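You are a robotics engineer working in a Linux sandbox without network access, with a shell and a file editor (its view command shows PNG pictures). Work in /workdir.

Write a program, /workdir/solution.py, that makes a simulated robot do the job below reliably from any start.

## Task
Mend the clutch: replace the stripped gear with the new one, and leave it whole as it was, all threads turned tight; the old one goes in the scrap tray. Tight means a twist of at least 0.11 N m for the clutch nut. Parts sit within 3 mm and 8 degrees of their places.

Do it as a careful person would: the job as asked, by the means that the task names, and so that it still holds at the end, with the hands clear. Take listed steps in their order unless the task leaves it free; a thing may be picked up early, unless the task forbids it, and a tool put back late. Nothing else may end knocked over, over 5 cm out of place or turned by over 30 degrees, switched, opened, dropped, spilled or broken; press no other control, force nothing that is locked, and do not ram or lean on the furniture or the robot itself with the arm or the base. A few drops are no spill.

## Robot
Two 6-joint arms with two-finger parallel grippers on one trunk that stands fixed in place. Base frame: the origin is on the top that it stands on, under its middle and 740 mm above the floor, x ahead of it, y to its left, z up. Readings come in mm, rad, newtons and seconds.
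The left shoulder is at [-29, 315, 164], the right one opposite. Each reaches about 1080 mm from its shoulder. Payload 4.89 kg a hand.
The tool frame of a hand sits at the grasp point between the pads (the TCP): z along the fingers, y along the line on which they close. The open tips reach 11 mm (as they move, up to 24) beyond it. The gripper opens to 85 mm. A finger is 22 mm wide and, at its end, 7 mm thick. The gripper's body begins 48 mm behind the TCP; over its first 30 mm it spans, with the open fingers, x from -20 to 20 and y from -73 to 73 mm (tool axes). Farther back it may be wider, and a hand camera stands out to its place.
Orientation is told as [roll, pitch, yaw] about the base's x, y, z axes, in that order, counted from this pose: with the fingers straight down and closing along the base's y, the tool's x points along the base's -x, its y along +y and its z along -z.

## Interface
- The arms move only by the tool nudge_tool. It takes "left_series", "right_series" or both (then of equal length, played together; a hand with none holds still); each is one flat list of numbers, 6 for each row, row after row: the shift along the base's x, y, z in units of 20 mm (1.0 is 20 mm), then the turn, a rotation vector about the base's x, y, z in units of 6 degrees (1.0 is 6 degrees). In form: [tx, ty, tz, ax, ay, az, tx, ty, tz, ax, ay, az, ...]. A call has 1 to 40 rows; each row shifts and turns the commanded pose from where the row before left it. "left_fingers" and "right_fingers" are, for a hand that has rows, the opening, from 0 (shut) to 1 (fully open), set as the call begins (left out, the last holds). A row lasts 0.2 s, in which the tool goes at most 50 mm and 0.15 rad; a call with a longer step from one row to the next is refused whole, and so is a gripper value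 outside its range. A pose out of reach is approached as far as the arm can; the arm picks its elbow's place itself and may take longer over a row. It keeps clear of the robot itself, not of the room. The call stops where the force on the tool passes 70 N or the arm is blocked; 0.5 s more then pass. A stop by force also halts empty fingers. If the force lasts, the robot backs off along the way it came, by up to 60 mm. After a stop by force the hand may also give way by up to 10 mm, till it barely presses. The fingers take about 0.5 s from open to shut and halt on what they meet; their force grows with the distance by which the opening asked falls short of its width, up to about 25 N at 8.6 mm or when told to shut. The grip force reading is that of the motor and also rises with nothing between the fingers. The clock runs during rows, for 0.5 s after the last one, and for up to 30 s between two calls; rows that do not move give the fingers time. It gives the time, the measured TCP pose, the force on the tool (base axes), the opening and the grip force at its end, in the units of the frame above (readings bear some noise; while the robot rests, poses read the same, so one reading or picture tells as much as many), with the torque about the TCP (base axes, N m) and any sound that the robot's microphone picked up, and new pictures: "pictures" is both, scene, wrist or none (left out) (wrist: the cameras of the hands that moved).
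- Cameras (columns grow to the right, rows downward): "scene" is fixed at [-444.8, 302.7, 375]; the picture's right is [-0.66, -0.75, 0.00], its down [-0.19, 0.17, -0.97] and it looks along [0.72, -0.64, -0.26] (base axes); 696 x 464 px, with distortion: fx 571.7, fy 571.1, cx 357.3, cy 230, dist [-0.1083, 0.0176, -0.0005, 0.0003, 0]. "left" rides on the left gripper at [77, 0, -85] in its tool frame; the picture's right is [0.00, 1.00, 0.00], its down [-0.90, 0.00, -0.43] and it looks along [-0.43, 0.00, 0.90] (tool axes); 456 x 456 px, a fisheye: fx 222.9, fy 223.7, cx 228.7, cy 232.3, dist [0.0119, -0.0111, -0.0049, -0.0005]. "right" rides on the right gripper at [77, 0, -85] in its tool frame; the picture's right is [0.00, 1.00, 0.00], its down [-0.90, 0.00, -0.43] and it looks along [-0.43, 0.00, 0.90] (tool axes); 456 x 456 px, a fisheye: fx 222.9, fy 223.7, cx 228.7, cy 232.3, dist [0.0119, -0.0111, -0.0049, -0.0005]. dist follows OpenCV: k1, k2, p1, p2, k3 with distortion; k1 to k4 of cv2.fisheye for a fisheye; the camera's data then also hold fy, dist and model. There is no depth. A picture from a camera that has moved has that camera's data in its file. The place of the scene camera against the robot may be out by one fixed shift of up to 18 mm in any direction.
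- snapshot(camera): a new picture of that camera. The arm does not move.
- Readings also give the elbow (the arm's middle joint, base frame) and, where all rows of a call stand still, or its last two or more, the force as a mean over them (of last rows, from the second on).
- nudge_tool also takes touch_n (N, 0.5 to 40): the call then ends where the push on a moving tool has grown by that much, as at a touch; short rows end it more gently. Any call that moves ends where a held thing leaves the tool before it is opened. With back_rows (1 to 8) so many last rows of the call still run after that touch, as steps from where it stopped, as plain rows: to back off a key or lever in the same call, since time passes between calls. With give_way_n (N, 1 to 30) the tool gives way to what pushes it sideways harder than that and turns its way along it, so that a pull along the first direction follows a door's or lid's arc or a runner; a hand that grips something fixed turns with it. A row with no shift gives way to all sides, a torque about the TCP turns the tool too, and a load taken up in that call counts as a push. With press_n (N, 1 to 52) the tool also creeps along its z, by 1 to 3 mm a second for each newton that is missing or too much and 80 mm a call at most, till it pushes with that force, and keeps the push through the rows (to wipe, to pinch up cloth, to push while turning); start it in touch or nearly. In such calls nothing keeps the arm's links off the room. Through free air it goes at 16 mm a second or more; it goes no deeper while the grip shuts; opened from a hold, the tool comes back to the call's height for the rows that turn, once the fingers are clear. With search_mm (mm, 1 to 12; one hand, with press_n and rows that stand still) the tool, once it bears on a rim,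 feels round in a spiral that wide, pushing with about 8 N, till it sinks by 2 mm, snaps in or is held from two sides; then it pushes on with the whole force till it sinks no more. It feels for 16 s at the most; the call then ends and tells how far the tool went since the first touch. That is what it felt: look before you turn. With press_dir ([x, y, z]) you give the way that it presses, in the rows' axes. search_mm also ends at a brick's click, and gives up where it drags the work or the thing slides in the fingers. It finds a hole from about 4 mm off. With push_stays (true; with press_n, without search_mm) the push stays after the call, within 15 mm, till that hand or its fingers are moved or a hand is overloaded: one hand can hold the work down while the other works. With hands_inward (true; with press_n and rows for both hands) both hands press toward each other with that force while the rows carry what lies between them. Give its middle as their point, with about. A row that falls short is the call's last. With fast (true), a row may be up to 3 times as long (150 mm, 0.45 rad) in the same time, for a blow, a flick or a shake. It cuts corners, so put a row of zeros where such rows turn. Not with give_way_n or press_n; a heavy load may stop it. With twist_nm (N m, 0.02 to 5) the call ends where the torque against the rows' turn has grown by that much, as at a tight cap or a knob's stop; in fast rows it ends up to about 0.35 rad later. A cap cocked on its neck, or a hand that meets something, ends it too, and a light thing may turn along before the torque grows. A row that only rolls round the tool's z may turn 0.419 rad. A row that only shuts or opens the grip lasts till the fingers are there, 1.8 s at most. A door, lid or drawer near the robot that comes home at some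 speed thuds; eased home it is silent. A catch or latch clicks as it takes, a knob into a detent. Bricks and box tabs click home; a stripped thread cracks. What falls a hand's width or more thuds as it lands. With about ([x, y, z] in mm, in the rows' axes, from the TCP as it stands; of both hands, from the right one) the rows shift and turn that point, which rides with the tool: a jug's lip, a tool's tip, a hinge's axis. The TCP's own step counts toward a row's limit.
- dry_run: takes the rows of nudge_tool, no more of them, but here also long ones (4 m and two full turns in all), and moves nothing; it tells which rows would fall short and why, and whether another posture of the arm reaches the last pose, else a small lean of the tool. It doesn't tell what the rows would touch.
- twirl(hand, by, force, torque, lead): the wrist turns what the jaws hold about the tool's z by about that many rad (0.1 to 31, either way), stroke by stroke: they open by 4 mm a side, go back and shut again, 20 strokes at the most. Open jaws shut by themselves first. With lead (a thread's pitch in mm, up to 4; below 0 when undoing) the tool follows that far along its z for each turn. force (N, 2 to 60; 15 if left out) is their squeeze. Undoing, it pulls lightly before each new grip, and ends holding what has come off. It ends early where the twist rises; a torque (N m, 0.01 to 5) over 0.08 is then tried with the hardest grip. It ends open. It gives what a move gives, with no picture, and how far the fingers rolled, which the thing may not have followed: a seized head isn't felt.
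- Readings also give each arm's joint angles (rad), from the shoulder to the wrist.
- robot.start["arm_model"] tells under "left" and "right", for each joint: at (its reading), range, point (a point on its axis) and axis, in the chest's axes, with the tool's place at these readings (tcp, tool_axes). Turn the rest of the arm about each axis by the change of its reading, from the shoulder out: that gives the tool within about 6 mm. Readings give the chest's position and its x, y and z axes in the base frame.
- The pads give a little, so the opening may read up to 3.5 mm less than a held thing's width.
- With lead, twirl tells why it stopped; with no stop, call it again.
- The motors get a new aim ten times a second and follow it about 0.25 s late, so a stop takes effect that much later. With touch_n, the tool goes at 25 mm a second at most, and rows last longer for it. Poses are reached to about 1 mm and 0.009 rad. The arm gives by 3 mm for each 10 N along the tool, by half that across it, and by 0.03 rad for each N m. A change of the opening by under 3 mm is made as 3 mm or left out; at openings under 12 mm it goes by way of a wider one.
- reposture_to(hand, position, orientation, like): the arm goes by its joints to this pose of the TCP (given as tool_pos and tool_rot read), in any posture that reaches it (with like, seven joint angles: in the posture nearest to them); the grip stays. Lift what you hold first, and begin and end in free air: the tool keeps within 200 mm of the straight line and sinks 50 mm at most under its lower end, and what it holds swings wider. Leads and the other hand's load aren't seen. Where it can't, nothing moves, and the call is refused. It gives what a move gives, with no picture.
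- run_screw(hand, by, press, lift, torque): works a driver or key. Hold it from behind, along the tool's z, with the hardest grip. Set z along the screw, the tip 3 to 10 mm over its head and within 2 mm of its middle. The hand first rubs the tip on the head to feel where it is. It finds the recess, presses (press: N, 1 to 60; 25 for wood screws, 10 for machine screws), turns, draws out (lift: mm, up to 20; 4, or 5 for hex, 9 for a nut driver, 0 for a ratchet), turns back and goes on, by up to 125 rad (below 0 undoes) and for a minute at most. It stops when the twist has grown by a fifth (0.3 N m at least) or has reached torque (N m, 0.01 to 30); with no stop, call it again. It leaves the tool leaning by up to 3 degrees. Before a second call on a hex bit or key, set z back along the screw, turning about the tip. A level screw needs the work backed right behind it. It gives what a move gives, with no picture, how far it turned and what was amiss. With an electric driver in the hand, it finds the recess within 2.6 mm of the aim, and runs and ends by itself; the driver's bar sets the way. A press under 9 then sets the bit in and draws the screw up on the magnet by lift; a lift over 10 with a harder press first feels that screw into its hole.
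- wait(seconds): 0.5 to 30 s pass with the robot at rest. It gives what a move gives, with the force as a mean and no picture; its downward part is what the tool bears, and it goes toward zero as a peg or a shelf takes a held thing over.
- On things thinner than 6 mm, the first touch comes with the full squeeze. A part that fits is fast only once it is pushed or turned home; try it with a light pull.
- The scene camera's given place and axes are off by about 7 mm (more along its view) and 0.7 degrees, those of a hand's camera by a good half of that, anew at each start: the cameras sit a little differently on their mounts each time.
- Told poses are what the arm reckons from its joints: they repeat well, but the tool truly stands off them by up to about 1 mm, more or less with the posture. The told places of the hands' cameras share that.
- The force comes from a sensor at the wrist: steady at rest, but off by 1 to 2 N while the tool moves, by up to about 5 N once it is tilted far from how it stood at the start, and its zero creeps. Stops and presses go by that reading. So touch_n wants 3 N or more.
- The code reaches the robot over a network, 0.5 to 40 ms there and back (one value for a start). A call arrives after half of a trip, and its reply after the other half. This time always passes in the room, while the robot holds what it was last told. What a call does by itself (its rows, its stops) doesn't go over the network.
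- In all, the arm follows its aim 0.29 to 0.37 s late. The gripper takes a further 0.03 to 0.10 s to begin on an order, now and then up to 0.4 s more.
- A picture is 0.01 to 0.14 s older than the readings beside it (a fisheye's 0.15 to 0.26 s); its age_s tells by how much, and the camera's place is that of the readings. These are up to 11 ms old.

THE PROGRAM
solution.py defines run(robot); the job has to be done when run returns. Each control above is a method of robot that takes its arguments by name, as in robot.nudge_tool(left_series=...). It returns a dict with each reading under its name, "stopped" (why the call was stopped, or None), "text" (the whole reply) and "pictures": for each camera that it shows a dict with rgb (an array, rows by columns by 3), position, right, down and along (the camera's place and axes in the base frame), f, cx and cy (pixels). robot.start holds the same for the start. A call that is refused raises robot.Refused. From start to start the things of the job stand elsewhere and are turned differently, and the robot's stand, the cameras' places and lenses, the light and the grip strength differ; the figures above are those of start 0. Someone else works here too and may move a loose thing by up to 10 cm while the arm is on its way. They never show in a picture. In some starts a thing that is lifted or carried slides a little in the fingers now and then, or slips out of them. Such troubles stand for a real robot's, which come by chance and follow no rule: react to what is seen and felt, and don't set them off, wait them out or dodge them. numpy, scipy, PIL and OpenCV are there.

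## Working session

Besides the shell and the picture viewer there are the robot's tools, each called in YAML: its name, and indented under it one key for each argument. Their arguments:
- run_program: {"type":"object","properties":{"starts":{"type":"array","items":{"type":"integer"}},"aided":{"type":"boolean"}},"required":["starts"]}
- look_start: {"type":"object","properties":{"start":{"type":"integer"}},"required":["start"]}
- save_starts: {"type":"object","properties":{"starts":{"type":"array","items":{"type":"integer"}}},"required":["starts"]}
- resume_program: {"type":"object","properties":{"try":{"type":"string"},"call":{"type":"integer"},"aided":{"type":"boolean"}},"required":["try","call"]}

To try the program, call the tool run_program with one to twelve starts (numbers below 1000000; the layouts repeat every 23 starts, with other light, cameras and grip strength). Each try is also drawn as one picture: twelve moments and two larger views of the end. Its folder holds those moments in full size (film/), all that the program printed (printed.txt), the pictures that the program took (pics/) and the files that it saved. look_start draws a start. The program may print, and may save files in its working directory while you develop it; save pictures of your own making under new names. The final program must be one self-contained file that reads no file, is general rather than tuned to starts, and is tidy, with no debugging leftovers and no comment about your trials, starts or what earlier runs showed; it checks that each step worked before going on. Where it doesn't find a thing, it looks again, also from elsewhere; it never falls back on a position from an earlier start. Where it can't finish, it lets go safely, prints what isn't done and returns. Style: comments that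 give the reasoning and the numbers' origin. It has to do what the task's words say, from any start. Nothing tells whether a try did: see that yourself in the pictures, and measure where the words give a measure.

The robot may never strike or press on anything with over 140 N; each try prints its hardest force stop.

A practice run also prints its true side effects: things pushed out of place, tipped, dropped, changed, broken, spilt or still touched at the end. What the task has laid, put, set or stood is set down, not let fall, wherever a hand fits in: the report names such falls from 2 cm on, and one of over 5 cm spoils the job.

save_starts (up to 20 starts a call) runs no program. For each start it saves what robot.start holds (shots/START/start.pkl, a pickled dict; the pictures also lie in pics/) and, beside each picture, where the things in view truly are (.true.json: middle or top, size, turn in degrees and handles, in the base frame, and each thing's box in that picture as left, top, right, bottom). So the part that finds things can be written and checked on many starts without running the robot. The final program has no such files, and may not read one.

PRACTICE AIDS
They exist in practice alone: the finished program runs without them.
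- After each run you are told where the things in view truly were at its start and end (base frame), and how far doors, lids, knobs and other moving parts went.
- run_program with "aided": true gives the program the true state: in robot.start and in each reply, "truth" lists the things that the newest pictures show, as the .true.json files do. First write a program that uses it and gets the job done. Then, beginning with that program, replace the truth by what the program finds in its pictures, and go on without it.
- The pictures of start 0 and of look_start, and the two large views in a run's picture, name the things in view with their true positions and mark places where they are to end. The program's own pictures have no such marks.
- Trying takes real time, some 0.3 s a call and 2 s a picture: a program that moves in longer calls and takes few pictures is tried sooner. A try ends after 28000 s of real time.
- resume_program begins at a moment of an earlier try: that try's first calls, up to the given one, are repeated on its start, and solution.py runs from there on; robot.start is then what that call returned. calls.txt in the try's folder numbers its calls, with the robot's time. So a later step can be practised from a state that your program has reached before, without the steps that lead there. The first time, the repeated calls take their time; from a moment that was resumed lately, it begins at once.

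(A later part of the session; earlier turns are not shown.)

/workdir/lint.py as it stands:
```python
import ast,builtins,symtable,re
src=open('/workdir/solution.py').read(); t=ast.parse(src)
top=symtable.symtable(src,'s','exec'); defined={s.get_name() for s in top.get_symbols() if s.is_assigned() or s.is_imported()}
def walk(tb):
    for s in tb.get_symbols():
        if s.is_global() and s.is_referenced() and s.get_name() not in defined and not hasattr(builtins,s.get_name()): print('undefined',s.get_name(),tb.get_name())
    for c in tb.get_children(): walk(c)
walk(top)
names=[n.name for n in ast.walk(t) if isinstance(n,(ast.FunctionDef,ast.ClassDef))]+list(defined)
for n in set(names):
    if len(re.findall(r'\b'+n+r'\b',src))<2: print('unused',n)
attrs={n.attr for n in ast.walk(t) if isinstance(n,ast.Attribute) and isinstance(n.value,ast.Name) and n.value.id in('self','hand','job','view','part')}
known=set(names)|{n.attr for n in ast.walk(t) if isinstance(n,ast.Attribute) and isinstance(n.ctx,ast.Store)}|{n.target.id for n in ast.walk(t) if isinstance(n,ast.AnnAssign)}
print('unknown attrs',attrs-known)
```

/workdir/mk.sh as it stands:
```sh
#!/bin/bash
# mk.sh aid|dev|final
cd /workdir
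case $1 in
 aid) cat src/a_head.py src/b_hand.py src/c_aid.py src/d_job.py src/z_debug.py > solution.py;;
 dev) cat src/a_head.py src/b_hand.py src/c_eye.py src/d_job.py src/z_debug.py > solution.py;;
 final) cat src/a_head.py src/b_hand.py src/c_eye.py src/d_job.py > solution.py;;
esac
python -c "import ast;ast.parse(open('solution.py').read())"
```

```bash
cd /workdir && cat src/t_res.py; cat src/t_drop.py; ls runs | tail -20
```

```text
def run(robot):
    job = Job(robot)
    job.eye.mount, job.eye.calibrated = np.array(MOUNT), True
    job.stand = [(*STAND, r, t) for r, t in STAND_POSTS]
    job.new_gear.on_shaft = True; job.old_gear.on_shaft = False; job.old_gear.xy = np.array(OLD); job.old_gear.z = 4.
    job.nut.on_shaft = False; job.nut_top = NUT_TOP; job.turns = FREE_TURNS
    job.hand.rise(TRAVEL_Z)
    job.find_things()
    for step in job.steps()[-4:]:
        job.persist(*step[1:])
    print("done")

_rng = np.random.default_rng()
_J = {}
_init = Job.__init__
def _keep(self, robot):
    _init(self, robot); _J['job'] = self; _J['n'] = 0; _J['last'] = None
Job.__init__ = _keep
_p = Hand.play
def _inj(self, rows, opening=None, picture=False, **o):
    job = _J['job']
    if self.held_width and opening is None and job.carried and _J['n'] < 4 and np.abs(np.array(rows)).max() > 0:
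        under = self.position + self.axes @ job.held
        low = 10 < under[2] < 45
        top = distance(under, job.unit) < 10 and 101 < under[2] < 115
        if (low and _rng.random() < 0.17) or (top and _rng.random() < 0.17):
            _J['n'] += 1
            print('DROP', job.carried.name, np.round(under))
            w = self.held_width
            _p(self, rows[:_rng.integers(1, 3)], opening=w + 3.5)
            _p(self, STILL * 3, opening=max(w - 9, 7.5))
            raise Retry("the part slipped out of the fingers")
    return _p(self, rows, opening, picture, **o)
Hand.play = _inj
046_start92
046_start93
046_start94
046_start95
047_start1
047_start10
047_start12
047_start15
047_start16
047_start18
047_start21
047_start22
047_start3
047_start8
048_start12
048_start16
048_start17
048_start18
048_start22
048_start8
```

```bash
cd /workdir && (cat src/a_head.py src/b_hand.py src/c_eye.py src/d_job.py src/z_debug.py; echo 'MOUNT=[-3.7,-0.3,-2.9,0.4,-0.7,0.2]; STAND=(151.,-313.); OLD=(174.,-172.); NUT_TOP=129.0'; cat src/t_res.py) > solution.py && python -c "import ast;ast.parse(open('solution.py').read())" && ls runs | grep 038
```

```text
038_start100
038_start101
038_start102
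038_start103
038_start104
038_start105
038_start106
038_start107
038_start108
038_start109
038_start110
038_start111
```

resume_program:
  try: "038_start109"
  call: 339

```text
start 109: the program crashed; ended at 524 s after 3 calls; force stops 0; side effects: none; picture: runs/049_start109/film.png
truly, at the start (base frame, mm): drive unit middle [289.0, -310.0, 51.0], turned -88.0 degrees; new gear middle [151.0, -313.0, 17.0], turned -100.0 degrees; pressure plate middle [289.0, -312.0, 71.0], turned -88.0 degrees; clutch spring middle [289.0, -312.0, 85.0], turned -88.0 degrees; clutch nut middle [289.0, -312.0, 98.0], turned -88.0 degrees; stripped gear middle [289.0, -312.0, 62.0], turned -88.0 degrees; scrap tray top [173.0, -171.0, 4.0], turned -111.0 degrees; leaflet middle [429.0, -190.0, 133.0], turned -90.0 degrees
truly, at the end (base frame, mm): drive unit middle [290.0, -311.0, 51.0], turned -87.0 degrees; new gear middle [290.0, -313.0, 62.0], turned 168.0 degrees; pressure plate middle [290.0, -313.0, 72.0], turned -127.0 degrees; clutch spring middle [290.0, -313.0, 85.0], turned -89.0 degrees; clutch nut middle [260.0, -220.0, 11.0], turned 50.0 degrees; stripped gear middle [174.0, -172.0, 8.0], turned 5.0 degrees; scrap tray top [173.0, -171.0, 4.0], turned -111.0 degrees; scrap tray middle [173.0, -171.0, 11.0], turned -111.0 degrees; leaflet middle [429.0, -190.0, 133.0], turned -90.0 degrees; gear stand middle [151.0, -313.0, 9.0], turned -100.0 degrees
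Traceback (most recent call last):
  File "solution.py", line 1513, in run
    job.persist(*step[1:])
    ~~~~~~~~~~~^^^^^^^^^^^
  File "solution.py", line 1391, in persist
    return step(*arguments)
  File "solution.py", line 1152, in put_on
    self.fetch(part)
    ~~~~~~~~~~^^^^^^
  File "solution.py", line 1027, in fetch
    self.stand_up(part)
    ~~~~~~~~~~~~~^^^^^^
  File "solution.py", line 1172, in stand_up
    tilt, bearing = self.posture(part)
                    ~~~~~~~~~~~~^^^^^^
  File "solution.py", line 1491, in _dbg_posture
    r = _posture(self, part); print('   = posture', part.name, np.round(part.xy, 1), np.round(r), str(getattr(Eye, 'debug', '')).replace('np.float64', ''), file=LOG); return r
  File "solution.py", line 1161, in posture
    views = [self.look_at(part.xy, yaws_near(yaw), back=-30.0) for yaw in yaws]
             ~~~~~~~~~~~~^^^^^^^^^^^^^^^^^^^^^^^^^^^^^^^^^^^^^
  File "solution.py", line 801, in look_at
    poses = [[*(xy[:2] + beyond * unit_vector(yaw)), height, yaw, 0.0]
                ~~^^^^
TypeError: 'NoneType' object is not subscriptable
```

```bash
cd /workdir && sed -i 's/job.nut.on_shaft = False;/job.nut.lost = True;/' src/t_res.py && (cat src/a_head.py src/b_hand.py src/c_eye.py src/d_job.py src/z_debug.py; echo 'MOUNT=[-3.7,-0.3,-2.9,0.4,-0.7,0.2]; STAND=(151.,-313.); OLD=(174.,-172.); NUT_TOP=129.0'; cat src/t_res.py) > solution.py && python -c "import ast;ast.parse(open('solution.py').read())"
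```

```text
(no output)
```

resume_program:
  try: "038_start109"
  call: 339

```text
start 109: the program ran to its end; ended at 761 s after 405 calls; force stops 1, the hardest at 70 N; side effects: none; picture: runs/050_start109/film.png
truly, at the start (base frame, mm): drive unit middle [289.0, -310.0, 51.0], turned -88.0 degrees; new gear middle [151.0, -313.0, 17.0], turned -100.0 degrees; pressure plate middle [289.0, -312.0, 71.0], turned -88.0 degrees; clutch spring middle [289.0, -312.0, 85.0], turned -88.0 degrees; clutch nut middle [289.0, -312.0, 98.0], turned -88.0 degrees; stripped gear middle [289.0, -312.0, 62.0], turned -88.0 degrees; scrap tray top [173.0, -171.0, 4.0], turned -111.0 degrees; leaflet middle [429.0, -190.0, 133.0], turned -90.0 degrees
truly, at the end (base frame, mm): drive unit middle [292.0, -314.0, 51.0], turned -91.0 degrees; new gear middle [292.0, -316.0, 61.0], turned 164.0 degrees; pressure plate middle [292.0, -316.0, 71.0], turned -131.0 degrees; clutch spring middle [291.0, -316.0, 85.0], turned -92.0 degrees; clutch nut middle [292.0, -316.0, 98.0], turned 56.0 degrees; stripped gear middle [174.0, -172.0, 8.0], turned 5.0 degrees; scrap tray top [173.0, -171.0, 4.0], turned -111.0 degrees; scrap tray middle [173.0, -171.0, 11.0], turned -111.0 degrees; leaflet middle [429.0, -190.0, 133.0], turned -90.0 degrees; gear stand middle [151.0, -313.0, 9.0], turned -100.0 degrees
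a move was stopped (stopped in row 23 (left hand): the force on the tool passed its limit at 70 N (the readings are from after the stop); the commanded pose is now the measured one); trying again
done
```

```bash
cd /workdir && ls runs/050_start109 && cat src/z_debug.py && grep -n -B25 -A12 "70 N" runs/050_start109/log.txt | cut -c1-260
```

```text
calls.txt
film
film.png
log.txt
pics
printed.txt
solution.py
view001.pkl
view002.pkl
view003.pkl
view004.pkl
view005.pkl
view006.pkl
view007.pkl
view008.pkl
view009.pkl
view010.pkl
view011.pkl
view012.pkl
view013.pkl
view014.pkl
view015.pkl
view016.pkl


# ---- development only ----
import sys, time
_play = Hand.play
_seen = {}
LOG = open('log.txt', 'w')
def _dbg_play(self, rows, opening=None, picture=False, **o):
    f = sys._getframe(1); names = []
    while f and len(names) < 4:
        names.append(f.f_code.co_name); f = f.f_back
    try:
        return _play(self, rows, opening, picture, **o)
    finally:
        l = self.reply
        extra = [x for x in l['text'].split('\n') if not x.startswith(('time_s', 'left_', 'right_', 'chest', 'left joints', 'right joints'))]
        print(l['time_s'], '<'.join(names), len(rows), opening, o or '', 'pos', l['left_tool_pos'], 'aim', np.round(self.pose, 1).tolist(), 'F', np.round(self.force, 1).tolist(), 'Tz', self.twist, 'w', self.width, l['left_grasp_force'], [x[:110] for x in extra] or '', file=LOG)
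        for t in l.get('truth', []):
            if 'centre' not in t or 'plug' in t['name']: continue
            c = np.array(t['centre']); rel = self.axes.T @ (c - self.position)
            old = _seen.get(t['name'])
            if old is not None:
                still = np.linalg.norm(c - old[0]) < 2.6 and abs(t['tilt'] - old[2]) < 3 and (t['name'] not in ('drive unit', 'leaflet') or abs(wrap(t['yaw'] - old[3])) < 3)
                rides = np.linalg.norm(rel - old[1]) < 1.8 and abs(t['tilt'] - old[2]) < 3 and t['name'] != 'drive unit'
                if not still and not rides:
                    print('      MOVED', t['name'], old[0].tolist(), '->', c.tolist(), 'rel', np.round(old[1], 1).tolist(), '->', np.round(rel, 1).tolist(), 'tilt', old[2], t['tilt'], 'yaw', old[3], t['yaw'], file=LOG)
            _seen[t['name']] = (c, rel, t['tilt'], t['yaw'])
        LOG.flush()
Hand.play = _dbg_play
import pickle
_n = [0]
_view = Job.view
def _dbg_view(self):
    w = _view(self); h = self.hand; _n[0] += 1
    f = sys._getframe(1)
    who = f.f_back.f_code.co_name if f.f_code.co_name == 'look_at' else f.f_code.co_name
    pickle.dump(dict(pic=w.picture, p=h.position, R=h.axes, width=h.width, held=h.held_width, who=who, t=h.reply['time_s'], mount=self.eye.mount,
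                     truth={t['name']: t for t in h.reply.get('truth', []) if 'centre' in t}), open(f'view{_n[0]:03d}.pkl', 'wb'))
    print('   view', _n[0], who, file=LOG)
    return w
Job.view = _dbg_view
def _trace(cls, name):
    fn = getattr(cls, name)
    def wrapped(self, *a, **k):
        r = fn(self, *a, **k)
        names = [x.name for x in a if isinstance(x, Part)]
        print('   =', name, *names, None if r is None else np.round(r, 2).tolist(), *([np.round(self.mount, 1).tolist()] if name == 'calibrate' else []), file=LOG)
        return r
    setattr(cls, name, wrapped)
for _k in ('find_unit', 'find_tray', 'find_part', 'held_shift', 'calibrate'): _trace(Eye, _k)
_trace(View, 'far_edge')
for _k in ('touch_nut', 'twist_nut'): _trace(Job, _k)
_posture = Job.posture
def _dbg_posture(self, part):
    r = _posture(self, part); print('   = posture', part.name, np.round(part.xy, 1), np.round(r), str(getattr(Eye, 'debug', '')).replace('np.float64', ''), file=LOG); return r
Job.posture = _dbg_posture
_print = print
def print(*a, **k):
    _print(*a, **k)
    if 'file' not in k: _print('PRINT', *a, file=LOG); LOG.flush()
_run = run
def run(robot):
    t0 = time.time()
    _run(robot)
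    print('END', {k[:8]: (v[0].tolist(), v[2]) for k, v in _seen.items()}, file=LOG)
92-674.1 run_nut<tighten_nut<persist<run 15 None {'press_n': 7.0} pos [289.9, -313.9, 123.4] aim [289.9, -313.9, 123.4, -214.9, 0.1] F [0.2, 1.0, 6.5] Tz 0.02 w 22.0 38.9 
93-676.0 fingers<run_nut<tighten_nut<persist 3 33.5  pos [289.9, -313.9, 123.3] aim [289.9, -313.9, 123.4, -214.9, 0.1] F [0.4, -0.3, 0.2] Tz 0.0 w 33.6 0.0 
94-679.2 run_nut<tighten_nut<persist<run 13 None  pos [289.3, -314.2, 120.0] aim [289.3, -314.2, 120.0, 74.9, 0.1] F [0.3, -0.5, 0.1] Tz 0.01 w 33.6 0.1 
95-680.1 go<run_nut<tighten_nut<persist 1 None  pos [290.0, -313.9, 123.5] aim [289.9, -313.9, 123.3, 75.0, 0.0] F [0.7, -0.4, -0.2] Tz 0.01 w 33.6 0.1 
96-681.5 fingers<run_nut<tighten_nut<persist 3 0  pos [289.7, -313.8, 123.6] aim [289.9, -313.9, 123.3, 75.0, 0.0] F [0.2, -0.0, -0.1] Tz 0.0 w 22.0 39.7 
97-685.7 run_nut<tighten_nut<persist<run 15 None {'press_n': 7.0} pos [290.1, -314.0, 122.7] aim [290.1, -314.0, 122.7, -215.1, 0.1] F [-0.3, 1.4, 6.0] Tz 0.02 w 22.0 39.2 
98-687.6 fingers<run_nut<tighten_nut<persist 3 33.5  pos [290.1, -314.0, 122.7] aim [290.1, -314.0, 122.7, -215.1, 0.1] F [0.6, -0.3, 0.2] Tz 0.0 w 33.6 0.0 
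99-690.8 run_nut<tighten_nut<persist<run 13 None  pos [290.2, -313.6, 119.4] aim [290.2, -313.6, 119.4, 75.0, 0.0] F [0.6, 0.2, 0.2] Tz 0.01 w 33.6 0.1 
100-691.7 go<run_nut<tighten_nut<persist 1 None  pos [290.0, -314.0, 122.4] aim [290.1, -314.0, 122.5, 75.0, 0.0] F [0.9, -0.2, 0.2] Tz -0.01 w 33.6 0.1 
101-693.1 fingers<run_nut<tighten_nut<persist 3 0  pos [290.1, -313.9, 122.5] aim [290.1, -314.0, 122.5, 75.0, 0.0] F [1.3, 0.3, 0.5] Tz -0.01 w 21.2 38.7 
102-696.4 run_nut<tighten_nut<persist<run 11 None {'press_n': 7.0} pos [290.0, -314.4, 121.8] aim [290.0, -314.4, 121.8, -129.1, -0.1] F [1.3, -0.6, 7.9] Tz 0.02 w 21.2 38.8 
103-698.3 fingers<run_nut<tighten_nut<persist 3 33.5  pos [290.0, -314.4, 121.8] aim [290.0, -314.4, 121.8, -129.1, -0.1] F [0.6, -0.3, 0.4] Tz 0.01 w 33.2 0.1 
104-699.2 go<rise<run_nut<tighten_nut 1 None  pos [289.8, -314.5, 148.0] aim [289.8, -314.5, 148.0, -129.1, 0.1] F [0.5, 0.0, -0.3] Tz -0.02 w 33.2 0.0 
105-700.0 go<rise<run_nut<tighten_nut 1 None  pos [290.1, -314.4, 152.1] aim [289.8, -314.5, 152.0, -129.1, 0.1] F [0.6, -0.2, 0.1] Tz 0.0 w 33.2 0.0 
106-707.0 go<travel<look_at<look_at_unit 30 None  pos [298.2, -274.7, 152.3] aim [296.9, -275.0, 152.0, 80.0, 0.0] F [0.3, -0.8, 0.3] Tz 0.01 w 33.2 0.1 
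107-707.9 picture<view<_dbg_view<look_at 1 None  pos [298.1, -274.7, 152.1] aim [296.9, -275.0, 152.0, 80.0, 0.0] F [0.4, -0.8, 0.2] Tz 0.01 w 33.2 0.0 
108-   view 12 look_at_unit
109-   = find_unit [290.32, -314.64, -88.73]
110-709.6 go<travel<touch_nut<wrapped 3 0  pos [291.5, -314.4, 152.3] aim [290.3, -314.6, 152.0, 75.0, 0.0] F [0.9, -0.2, 0.3] Tz 0.01 w 0.0 27.9 
111-710.5 go<settle<touch_nut<wrapped 1 None  pos [291.7, -314.1, 139.9] aim [290.3, -314.6, 140.0, 75.0, 0.0] F [0.2, -0.4, 0.6] Tz 0.02 w 0.0 27.4 
112-711.3 go<settle<touch_nut<wrapped 1 None  pos [290.8, -314.8, 140.0] aim [290.3, -314.6, 140.0, 75.0, 0.0] F [0.7, -0.2, 0.6] Tz 0.01 w 0.0 27.6 
113-714.8 go<feel_down<touch_nut<wrapped 17 None {'touch_n': 3.0} pos [290.6, -314.9, 129.5] aim [290.6, -314.9, 129.5, 75.0, 0.2] F [0.3, -0.6, 1.2] Tz 0.02 w 0.0 27.3 ['stopped in row 14 (left hand): the force on the tool changed by as much as was asked; the
114-   = touch_nut 129.5
115-716.2 press_on_nut<tighten_nut<persist<run 4 None {'press_n': 48.0, 'push_stays': True} pos [290.7, -315.1, 129.4] aim [290.7, -315.1, 129.4, 74.9, 0.1] F [-1.4, 7.0, 28.0] Tz 0.02 w 0.0 29.1 
116-717.5 press_on_nut<tighten_nut<persist<run 3 None {'press_n': 48.0, 'push_stays': True} pos [290.9, -315.2, 129.4] aim [290.9, -315.2, 129.4, 75.0, 0.3] F [-3.5, 8.3, 48.0] Tz 0.02 w 0.0 29.0 
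117:722.5 tighten_nut<persist<run<<module> 27 None {'press_n': 48.0, 'push_stays': True, 'twist_nm': 0.12} pos [290.6, -314.4, 128.9] aim [290.6, -314.4, 128.9, -129.0, -0.1] F [-0.3, 0.3, 1.3] Tz 0.02 w 0.0 28.0 ['stops so far: 1, the hardest at 70 N', 'stopp
118:PRINT a move was stopped (stopped in row 23 (left hand): the force on the tool passed its limit at 70 N (the readings are from after the stop); the commanded pose is now the measured one); trying again
119:723.9 fingers<recover<persist<run 3 10.0  pos [290.6, -314.4, 129.3] aim [290.6, -314.4, 128.9, -129.0, -0.1] F [0.2, -0.1, 1.4] Tz 0.0 w 10.0 0.1 ['stops so far: 1, the hardest at 70 N']
120:725.0 go<rise<recover<persist 2 None  pos [290.2, -314.1, 152.3] aim [290.6, -314.4, 152.0, -129.0, -0.1] F [0.2, -0.8, -0.5] Tz -0.01 w 10.0 0.1 ['stops so far: 1, the hardest at 70 N']
121:729.7 go<survey<find_things<recover 20 None  pos [200.2, -179.7, 329.6] aim [200.0, -180.0, 330.0, 0.0, 0.0] F [0.7, -0.3, -0.2] Tz -0.01 w 10.0 0.0 ['stops so far: 1, the hardest at 70 N']
122:730.5 picture<view<_dbg_view<survey 1 None  pos [200.2, -179.7, 329.5] aim [200.0, -180.0, 330.0, 0.0, 0.0] F [0.6, -0.5, -0.3] Tz 0.01 w 10.0 0.0 ['stops so far: 1, the hardest at 70 N']
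123-   view 13 survey
124-   = far_edge [332.2, -0.02]
125-   = find_unit [290.73, -315.55, -90.43]
126-   = find_tray [173.97, -172.04, 68.7]
127:735.9 go<travel<look_at<look_at_unit 13 None  pos [298.5, -274.9, 151.5] aim [298.5, -274.9, 151.5, 80.0, 0.1] F [0.5, -0.2, 0.3] Tz 0.01 w 10.0 0.1 ['stops so far: 1, the hardest at 70 N']
128:736.8 picture<view<_dbg_view<look_at 1 None  pos [298.4, -274.9, 152.1] aim [298.5, -274.9, 151.5, 80.0, 0.1] F [0.3, -0.2, 0.4] Tz 0.01 w 10.0 0.1 ['stops so far: 1, the hardest at 70 N']
129-   view 14 look_at_unit
130-   = find_unit [291.24, -315.79, -89.25]
131:738.5 go<travel<touch_nut<wrapped 3 0  pos [291.0, -315.9, 151.7] aim [291.2, -315.8, 152.0, 75.0, 0.0] F [0.4, -0.4, 0.3] Tz 0.01 w 0.0 31.2 ['stops so far: 1, the hardest at 70 N']
132:739.4 go<settle<touch_nut<wrapped 1 None  pos [291.3, -316.2, 140.5] aim [291.2, -315.8, 140.0, 75.0, 0.0] F [0.3, 0.0, 0.2] Tz 0.02 w 0.0 31.4 ['stops so far: 1, the hardest at 70 N']
133:743.0 go<feel_down<touch_nut<wrapped 17 None {'touch_n': 3.0} pos [291.2, -315.7, 129.1] aim [291.2, -315.7, 129.1, 75.1, -0.1] F [0.1, -0.4, 0.7] Tz 0.02 w 0.0 28.6 ['stops so far: 1, the hardest at 70 N', 'stopped in row 16 (left hand): the force on the 
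134-   = touch_nut 129.1
135:744.5 press_on_nut<tighten_nut<persist<run 4 None {'press_n': 48.0, 'push_stays': True} pos [291.4, -315.9, 129.1] aim [291.4, -315.9, 129.1, 75.1, 0.1] F [-2.8, 6.6, 28.2] Tz -0.01 w 0.0 29.0 ['stops so far: 1, the hardest at 70 N']
136:745.7 press_on_nut<tighten_nut<persist<run 3 None {'press_n': 48.0, 'push_stays': True} pos [291.3, -316.0, 129.1] aim [291.3, -316.0, 129.1, 75.1, 0.2] F [-4.1, 8.7, 48.0] Tz 0.02 w 0.0 29.1 ['stops so far: 1, the hardest at 70 N']
137:747.1 tighten_nut<persist<run<<module> 27 None {'press_n': 48.0, 'push_stays': True, 'twist_nm': 0.12} pos [290.9, -316.1, 129.1] aim [290.9, -316.1, 129.1, 48.2, -0.1] F [0.2, 1.0, 4.1] Tz 0.01 w 0.0 31.9 ['stops so far: 1, the hardest at 70 N', 'stopped 
138:748.2 twist_nut<wrapped<tighten_nut<persist 2 None {'press_n': 48.0, 'push_stays': True} pos [291.0, -316.8, 129.1] aim [291.0, -316.8, 129.1, 43.7, 0.1] F [-1.9, 5.1, 24.5] Tz 0.15 w 0.0 31.1 ['stops so far: 1, the hardest at 70 N']
139:749.2 twist_nut<wrapped<tighten_nut<persist 2 None {'press_n': 48.0, 'push_stays': True} pos [292.0, -317.2, 129.0] aim [292.0, -317.2, 129.0, 39.1, 0.0] F [-3.1, 7.5, 45.1] Tz 0.19 w 0.0 31.4 ['stops so far: 1, the hardest at 70 N']
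140:750.3 twist_nut<wrapped<tighten_nut<persist 2 None {'press_n': 48.0, 'push_stays': True} pos [292.1, -317.6, 129.0] aim [292.1, -317.6, 129.0, 33.9, -0.1] F [-3.8, 8.5, 47.6] Tz 0.25 w 0.0 29.2 ['stops so far: 1, the hardest at 70 N']
141:751.3 twist_nut<wrapped<tighten_nut<persist 2 None {'press_n': 48.0, 'push_stays': True} pos [292.0, -317.7, 128.8] aim [292.0, -317.7, 128.8, 29.1, -0.1] F [-2.9, 6.1, 48.9] Tz 0.27 w 0.0 31.2 ['stops so far: 1, the hardest at 70 N']
142-   = twist_nut 0.22
143:752.2 go<rise<tighten_nut<persist 1 None  pos [291.5, -317.2, 129.1] aim [291.5, -317.2, 129.1, 28.6, -0.2] F [0.8, -1.8, 3.1] Tz 0.03 w 0.0 31.7 ['stops so far: 1, the hardest at 70 N']
144:753.0 go<rise<tighten_nut<persist 1 None  pos [291.0, -316.1, 150.8] aim [291.0, -316.1, 150.8, 28.6, -0.2] F [0.6, -0.6, 0.1] Tz -0.01 w 0.0 31.2 ['stops so far: 1, the hardest at 70 N']
145:754.5 go<travel<look_at<look_at_unit 4 None  pos [329.3, -302.5, 152.0] aim [328.8, -302.1, 152.0, 20.0, 0.0] F [0.0, -0.1, -0.2] Tz -0.01 w 0.0 31.4 ['stops so far: 1, the hardest at 70 N']
146:755.4 picture<view<_dbg_view<look_at 1 None  pos [329.2, -302.6, 151.9] aim [328.8, -302.1, 152.0, 20.0, 0.0] F [0.2, -0.2, 0.1] Tz 0.01 w 0.0 31.3 ['stops so far: 1, the hardest at 70 N']
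147-   view 15 look_at_unit
148-   = find_unit [292.26, -316.6, -90.55]
149:757.5 fingers<check_scrap<persist<run 3 85  pos [329.2, -302.6, 151.9] aim [328.8, -302.1, 152.0, 20.0, 0.0] F [0.2, -0.2, 0.1] Tz -0.01 w 85.2 0.0 ['stops so far: 1, the hardest at 70 N']
150:759.7 go<survey<find_things<check_scrap 8 None  pos [199.9, -179.6, 330.2] aim [200.0, -180.0, 330.0, 0.0, 0.0] F [0.1, -0.4, 0.0] Tz -0.01 w 85.2 0.0 ['stops so far: 1, the hardest at 70 N']
151:760.6 picture<view<_dbg_view<survey 1 None  pos [200.1, -179.9, 330.1] aim [200.0, -180.0, 330.0, 0.0, 0.0] F [0.3, -0.6, -0.2] Tz -0.01 w 85.2 0.1 ['stops so far: 1, the hardest at 70 N']
152-   view 16 survey
153-   = far_edge [332.3, -0.03]
154-   = find_unit [291.62, -315.69, -92.16]
155-   = find_tray [173.85, -171.59, 68.8]
156-   = find_part stripped gear [174.11, -171.76]
157-PRINT done
```

View /workdir/runs/050_start109/film.png

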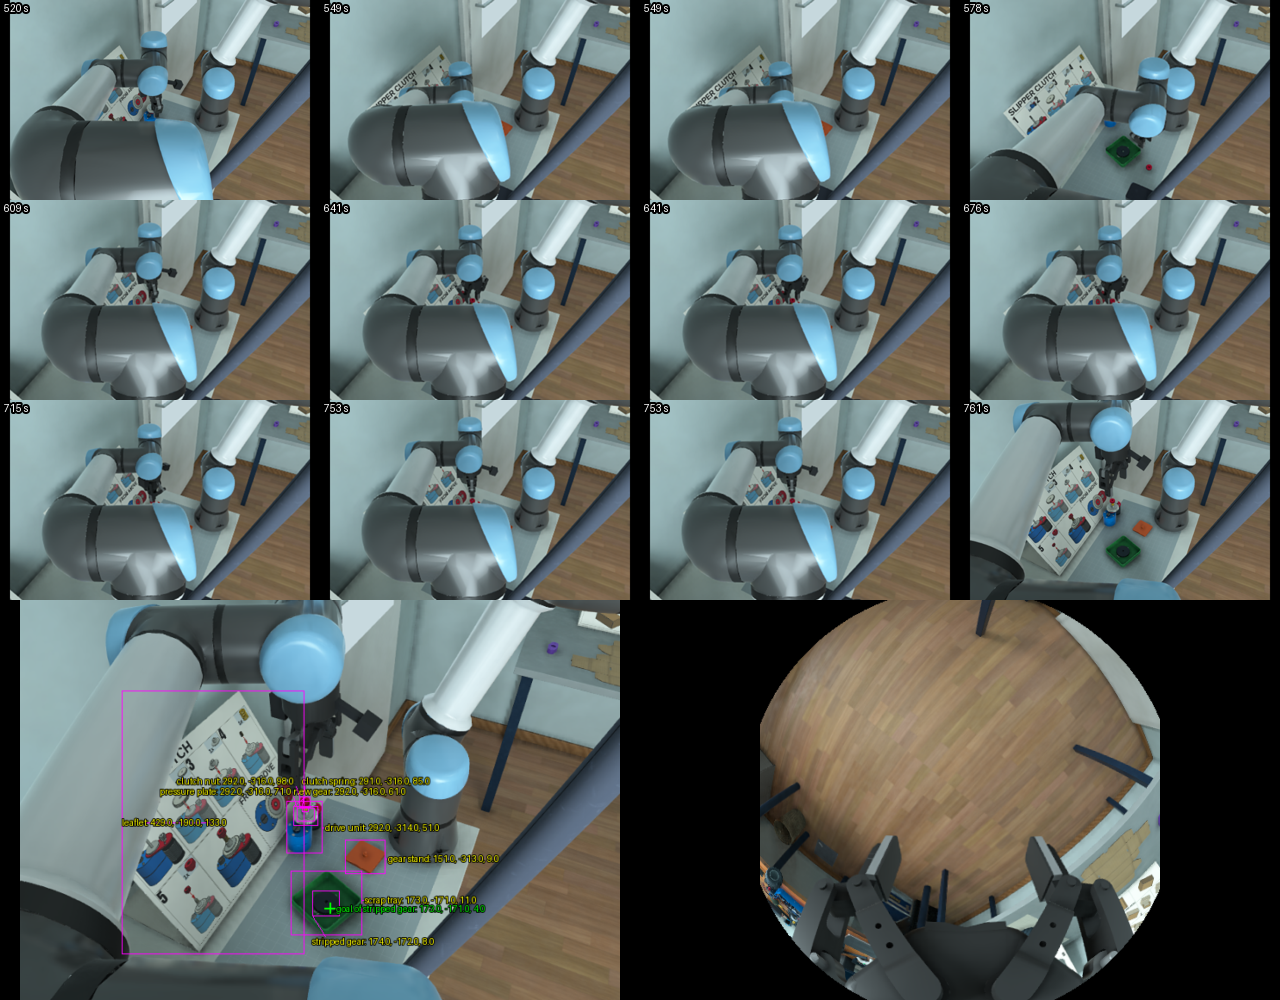

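```bash
cd /workdir && sed -n 117p runs/050_start109/log.txt; grep -n "tip_back\|posture\|lay_aside" runs/050_start109/log.txt | cut -c1-250; grep -l "passed its limit" runs/04[0-9]_*/printed.txt runs/03[0-9]_*/printed.txt 2>/dev/null | head -20
```

```text
722.5 tighten_nut<persist<run<<module> 27 None {'press_n': 48.0, 'push_stays': True, 'twist_nm': 0.12} pos [290.6, -314.4, 128.9] aim [290.6, -314.4, 128.9, -129.0, -0.1] F [-0.3, 0.3, 1.3] Tz 0.02 w 0.0 28.0 ['stops so far: 1, the hardest at 70 N', 'stopped in row 23 (left hand): the force on the tool passed its limit at 70 N (the readings are from after the']
12:530.4 go<travel<look_at<posture 8 None  pos [239.4, -240.6, 151.7] aim [238.8, -240.4, 152.0, 40.0, 0.0] F [0.7, 0.0, 0.0] Tz 0.02 w 32.0 0.0 
14:   view 3 posture
15:535.8 go<travel<look_at<posture 19 None  pos [256.2, -191.3, 151.9] aim [256.6, -191.6, 152.0, -80.0, 0.0] F [0.2, -0.3, 0.0] Tz 0.01 w 32.0 0.0 
17:   view 4 posture
18:540.9 go<travel<look_at<posture 18 None  pos [289.7, -231.1, 152.3] aim [290.0, -231.4, 152.0, -200.0, 0.0] F [0.5, -0.1, -0.3] Tz 0.01 w 32.0 0.2 
20:   view 5 posture
21:   = posture clutch nut [ 258.8 -220.3] [ 90. -38.] 
22:544.0 go<tip_back<stand_up<fetch 7 35.5  pos [264.8, -224.4, 51.3] aim [264.3, -224.7, 51.3, -218.3, -8.0] F [0.2, -0.3, 0.2] Tz 0.02 w 36.0 0.0 
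23:546.1 go<feel_down<close_on<tip_back 7 None {'touch_n': 3.0} pos [264.7, -224.6, 26.0] aim [264.3, -224.7, 26.3, -218.3, -8.0] F [0.5, -0.2, 0.7] Tz 0.01 w 36.0 0.0 
24:547.3 weigh<close_on<tip_back<stand_up 3 None  pos [264.6, -224.6, 26.0] aim [264.3, -224.7, 26.3, -218.3, -8.0] F [0.3, -0.3, 0.4] Tz 0.01 w 36.0 0.0 
25:548.8 fingers<close_on<tip_back<stand_up 3 12.5  pos [264.6, -224.6, 25.9] aim [264.3, -224.7, 26.3, -218.3, -8.0] F [0.3, -0.3, 0.4] Tz 0.02 w 21.6 32.1 
26:564.2 go<set_down<lay_aside<tip_back 41 None  pos [48.5, -156.9, 44.4] aim [48.7, -157.9, 44.5, -145.0, 70.0] F [1.6, 1.1, -2.0] Tz 0.05 w 21.2 32.5 
27:566.1 go<feel_down<set_down<lay_aside 6 None {'touch_n': 3.0} pos [48.9, -157.1, 29.9] aim [48.7, -157.9, 29.5, -145.0, 70.0] F [1.9, 0.6, -1.9] Tz 0.13 w 21.2 32.4 
28:568.6 go<feel_down<set_down<lay_aside 20 None {'touch_n': 3.0} pos [48.8, -157.0, 21.9] aim [48.8, -157.0, 21.9, -145.5, 70.1] F [2.1, 0.8, -1.8] Tz 0.11 w 21.2 32.4 ['stopped in row 10 (left hand): the force on the tool changed by as much as was 
29:570.1 fingers<release<set_down<lay_aside 3 24.7  pos [48.8, -157.1, 21.8] aim [48.8, -157.0, 21.9, -145.5, 70.1] F [2.0, 0.9, -1.7] Tz 0.08 w 24.4 0.1 
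30:571.5 fingers<release<set_down<lay_aside 3 31.5  pos [48.8, -157.1, 21.8] aim [48.8, -157.0, 21.9, -145.5, 70.1] F [2.0, 0.9, -1.7] Tz 0.12 w 31.6 0.1 
31:573.0 go<set_down<lay_aside<tip_back 4 None  pos [48.6, -156.9, 66.9] aim [48.8, -157.0, 66.9, -145.5, 70.1] F [1.7, 1.5, -2.1] Tz -0.03 w 31.6 0.1 
32:577.8 go<travel<look_at<posture 21 None  pos [87.1, -160.4, 151.9] aim [88.2, -160.3, 152.0, -200.0, 0.0] F [0.4, 0.4, -0.1] Tz 0.0 w 31.2 0.1 
34:   view 6 posture
35:583.2 go<travel<look_at<posture 19 None  pos [53.5, -121.0, 151.2] aim [53.5, -121.0, 151.2, -80.0, 0.0] F [0.5, 0.0, -0.2] Tz 0.01 w 31.2 0.0 
37:   view 7 posture
38:588.4 go<travel<look_at<posture 18 None  pos [37.5, -169.1, 152.0] aim [37.0, -169.3, 152.0, 40.0, 0.0] F [0.2, 0.1, 0.3] Tz -0.01 w 31.2 0.1 
40:   view 8 posture
41:   = posture clutch nut [  59.5 -149.7] [    0. -1614.] 
```

```bash
cd /workdir && ./mk.sh final && python lint.py && cp solution.py sol_051.py && md5sum solution.py
```

```text
unknown attrs set()
66c86903b5fd20b104b2a54939d170b1  solution.py
```

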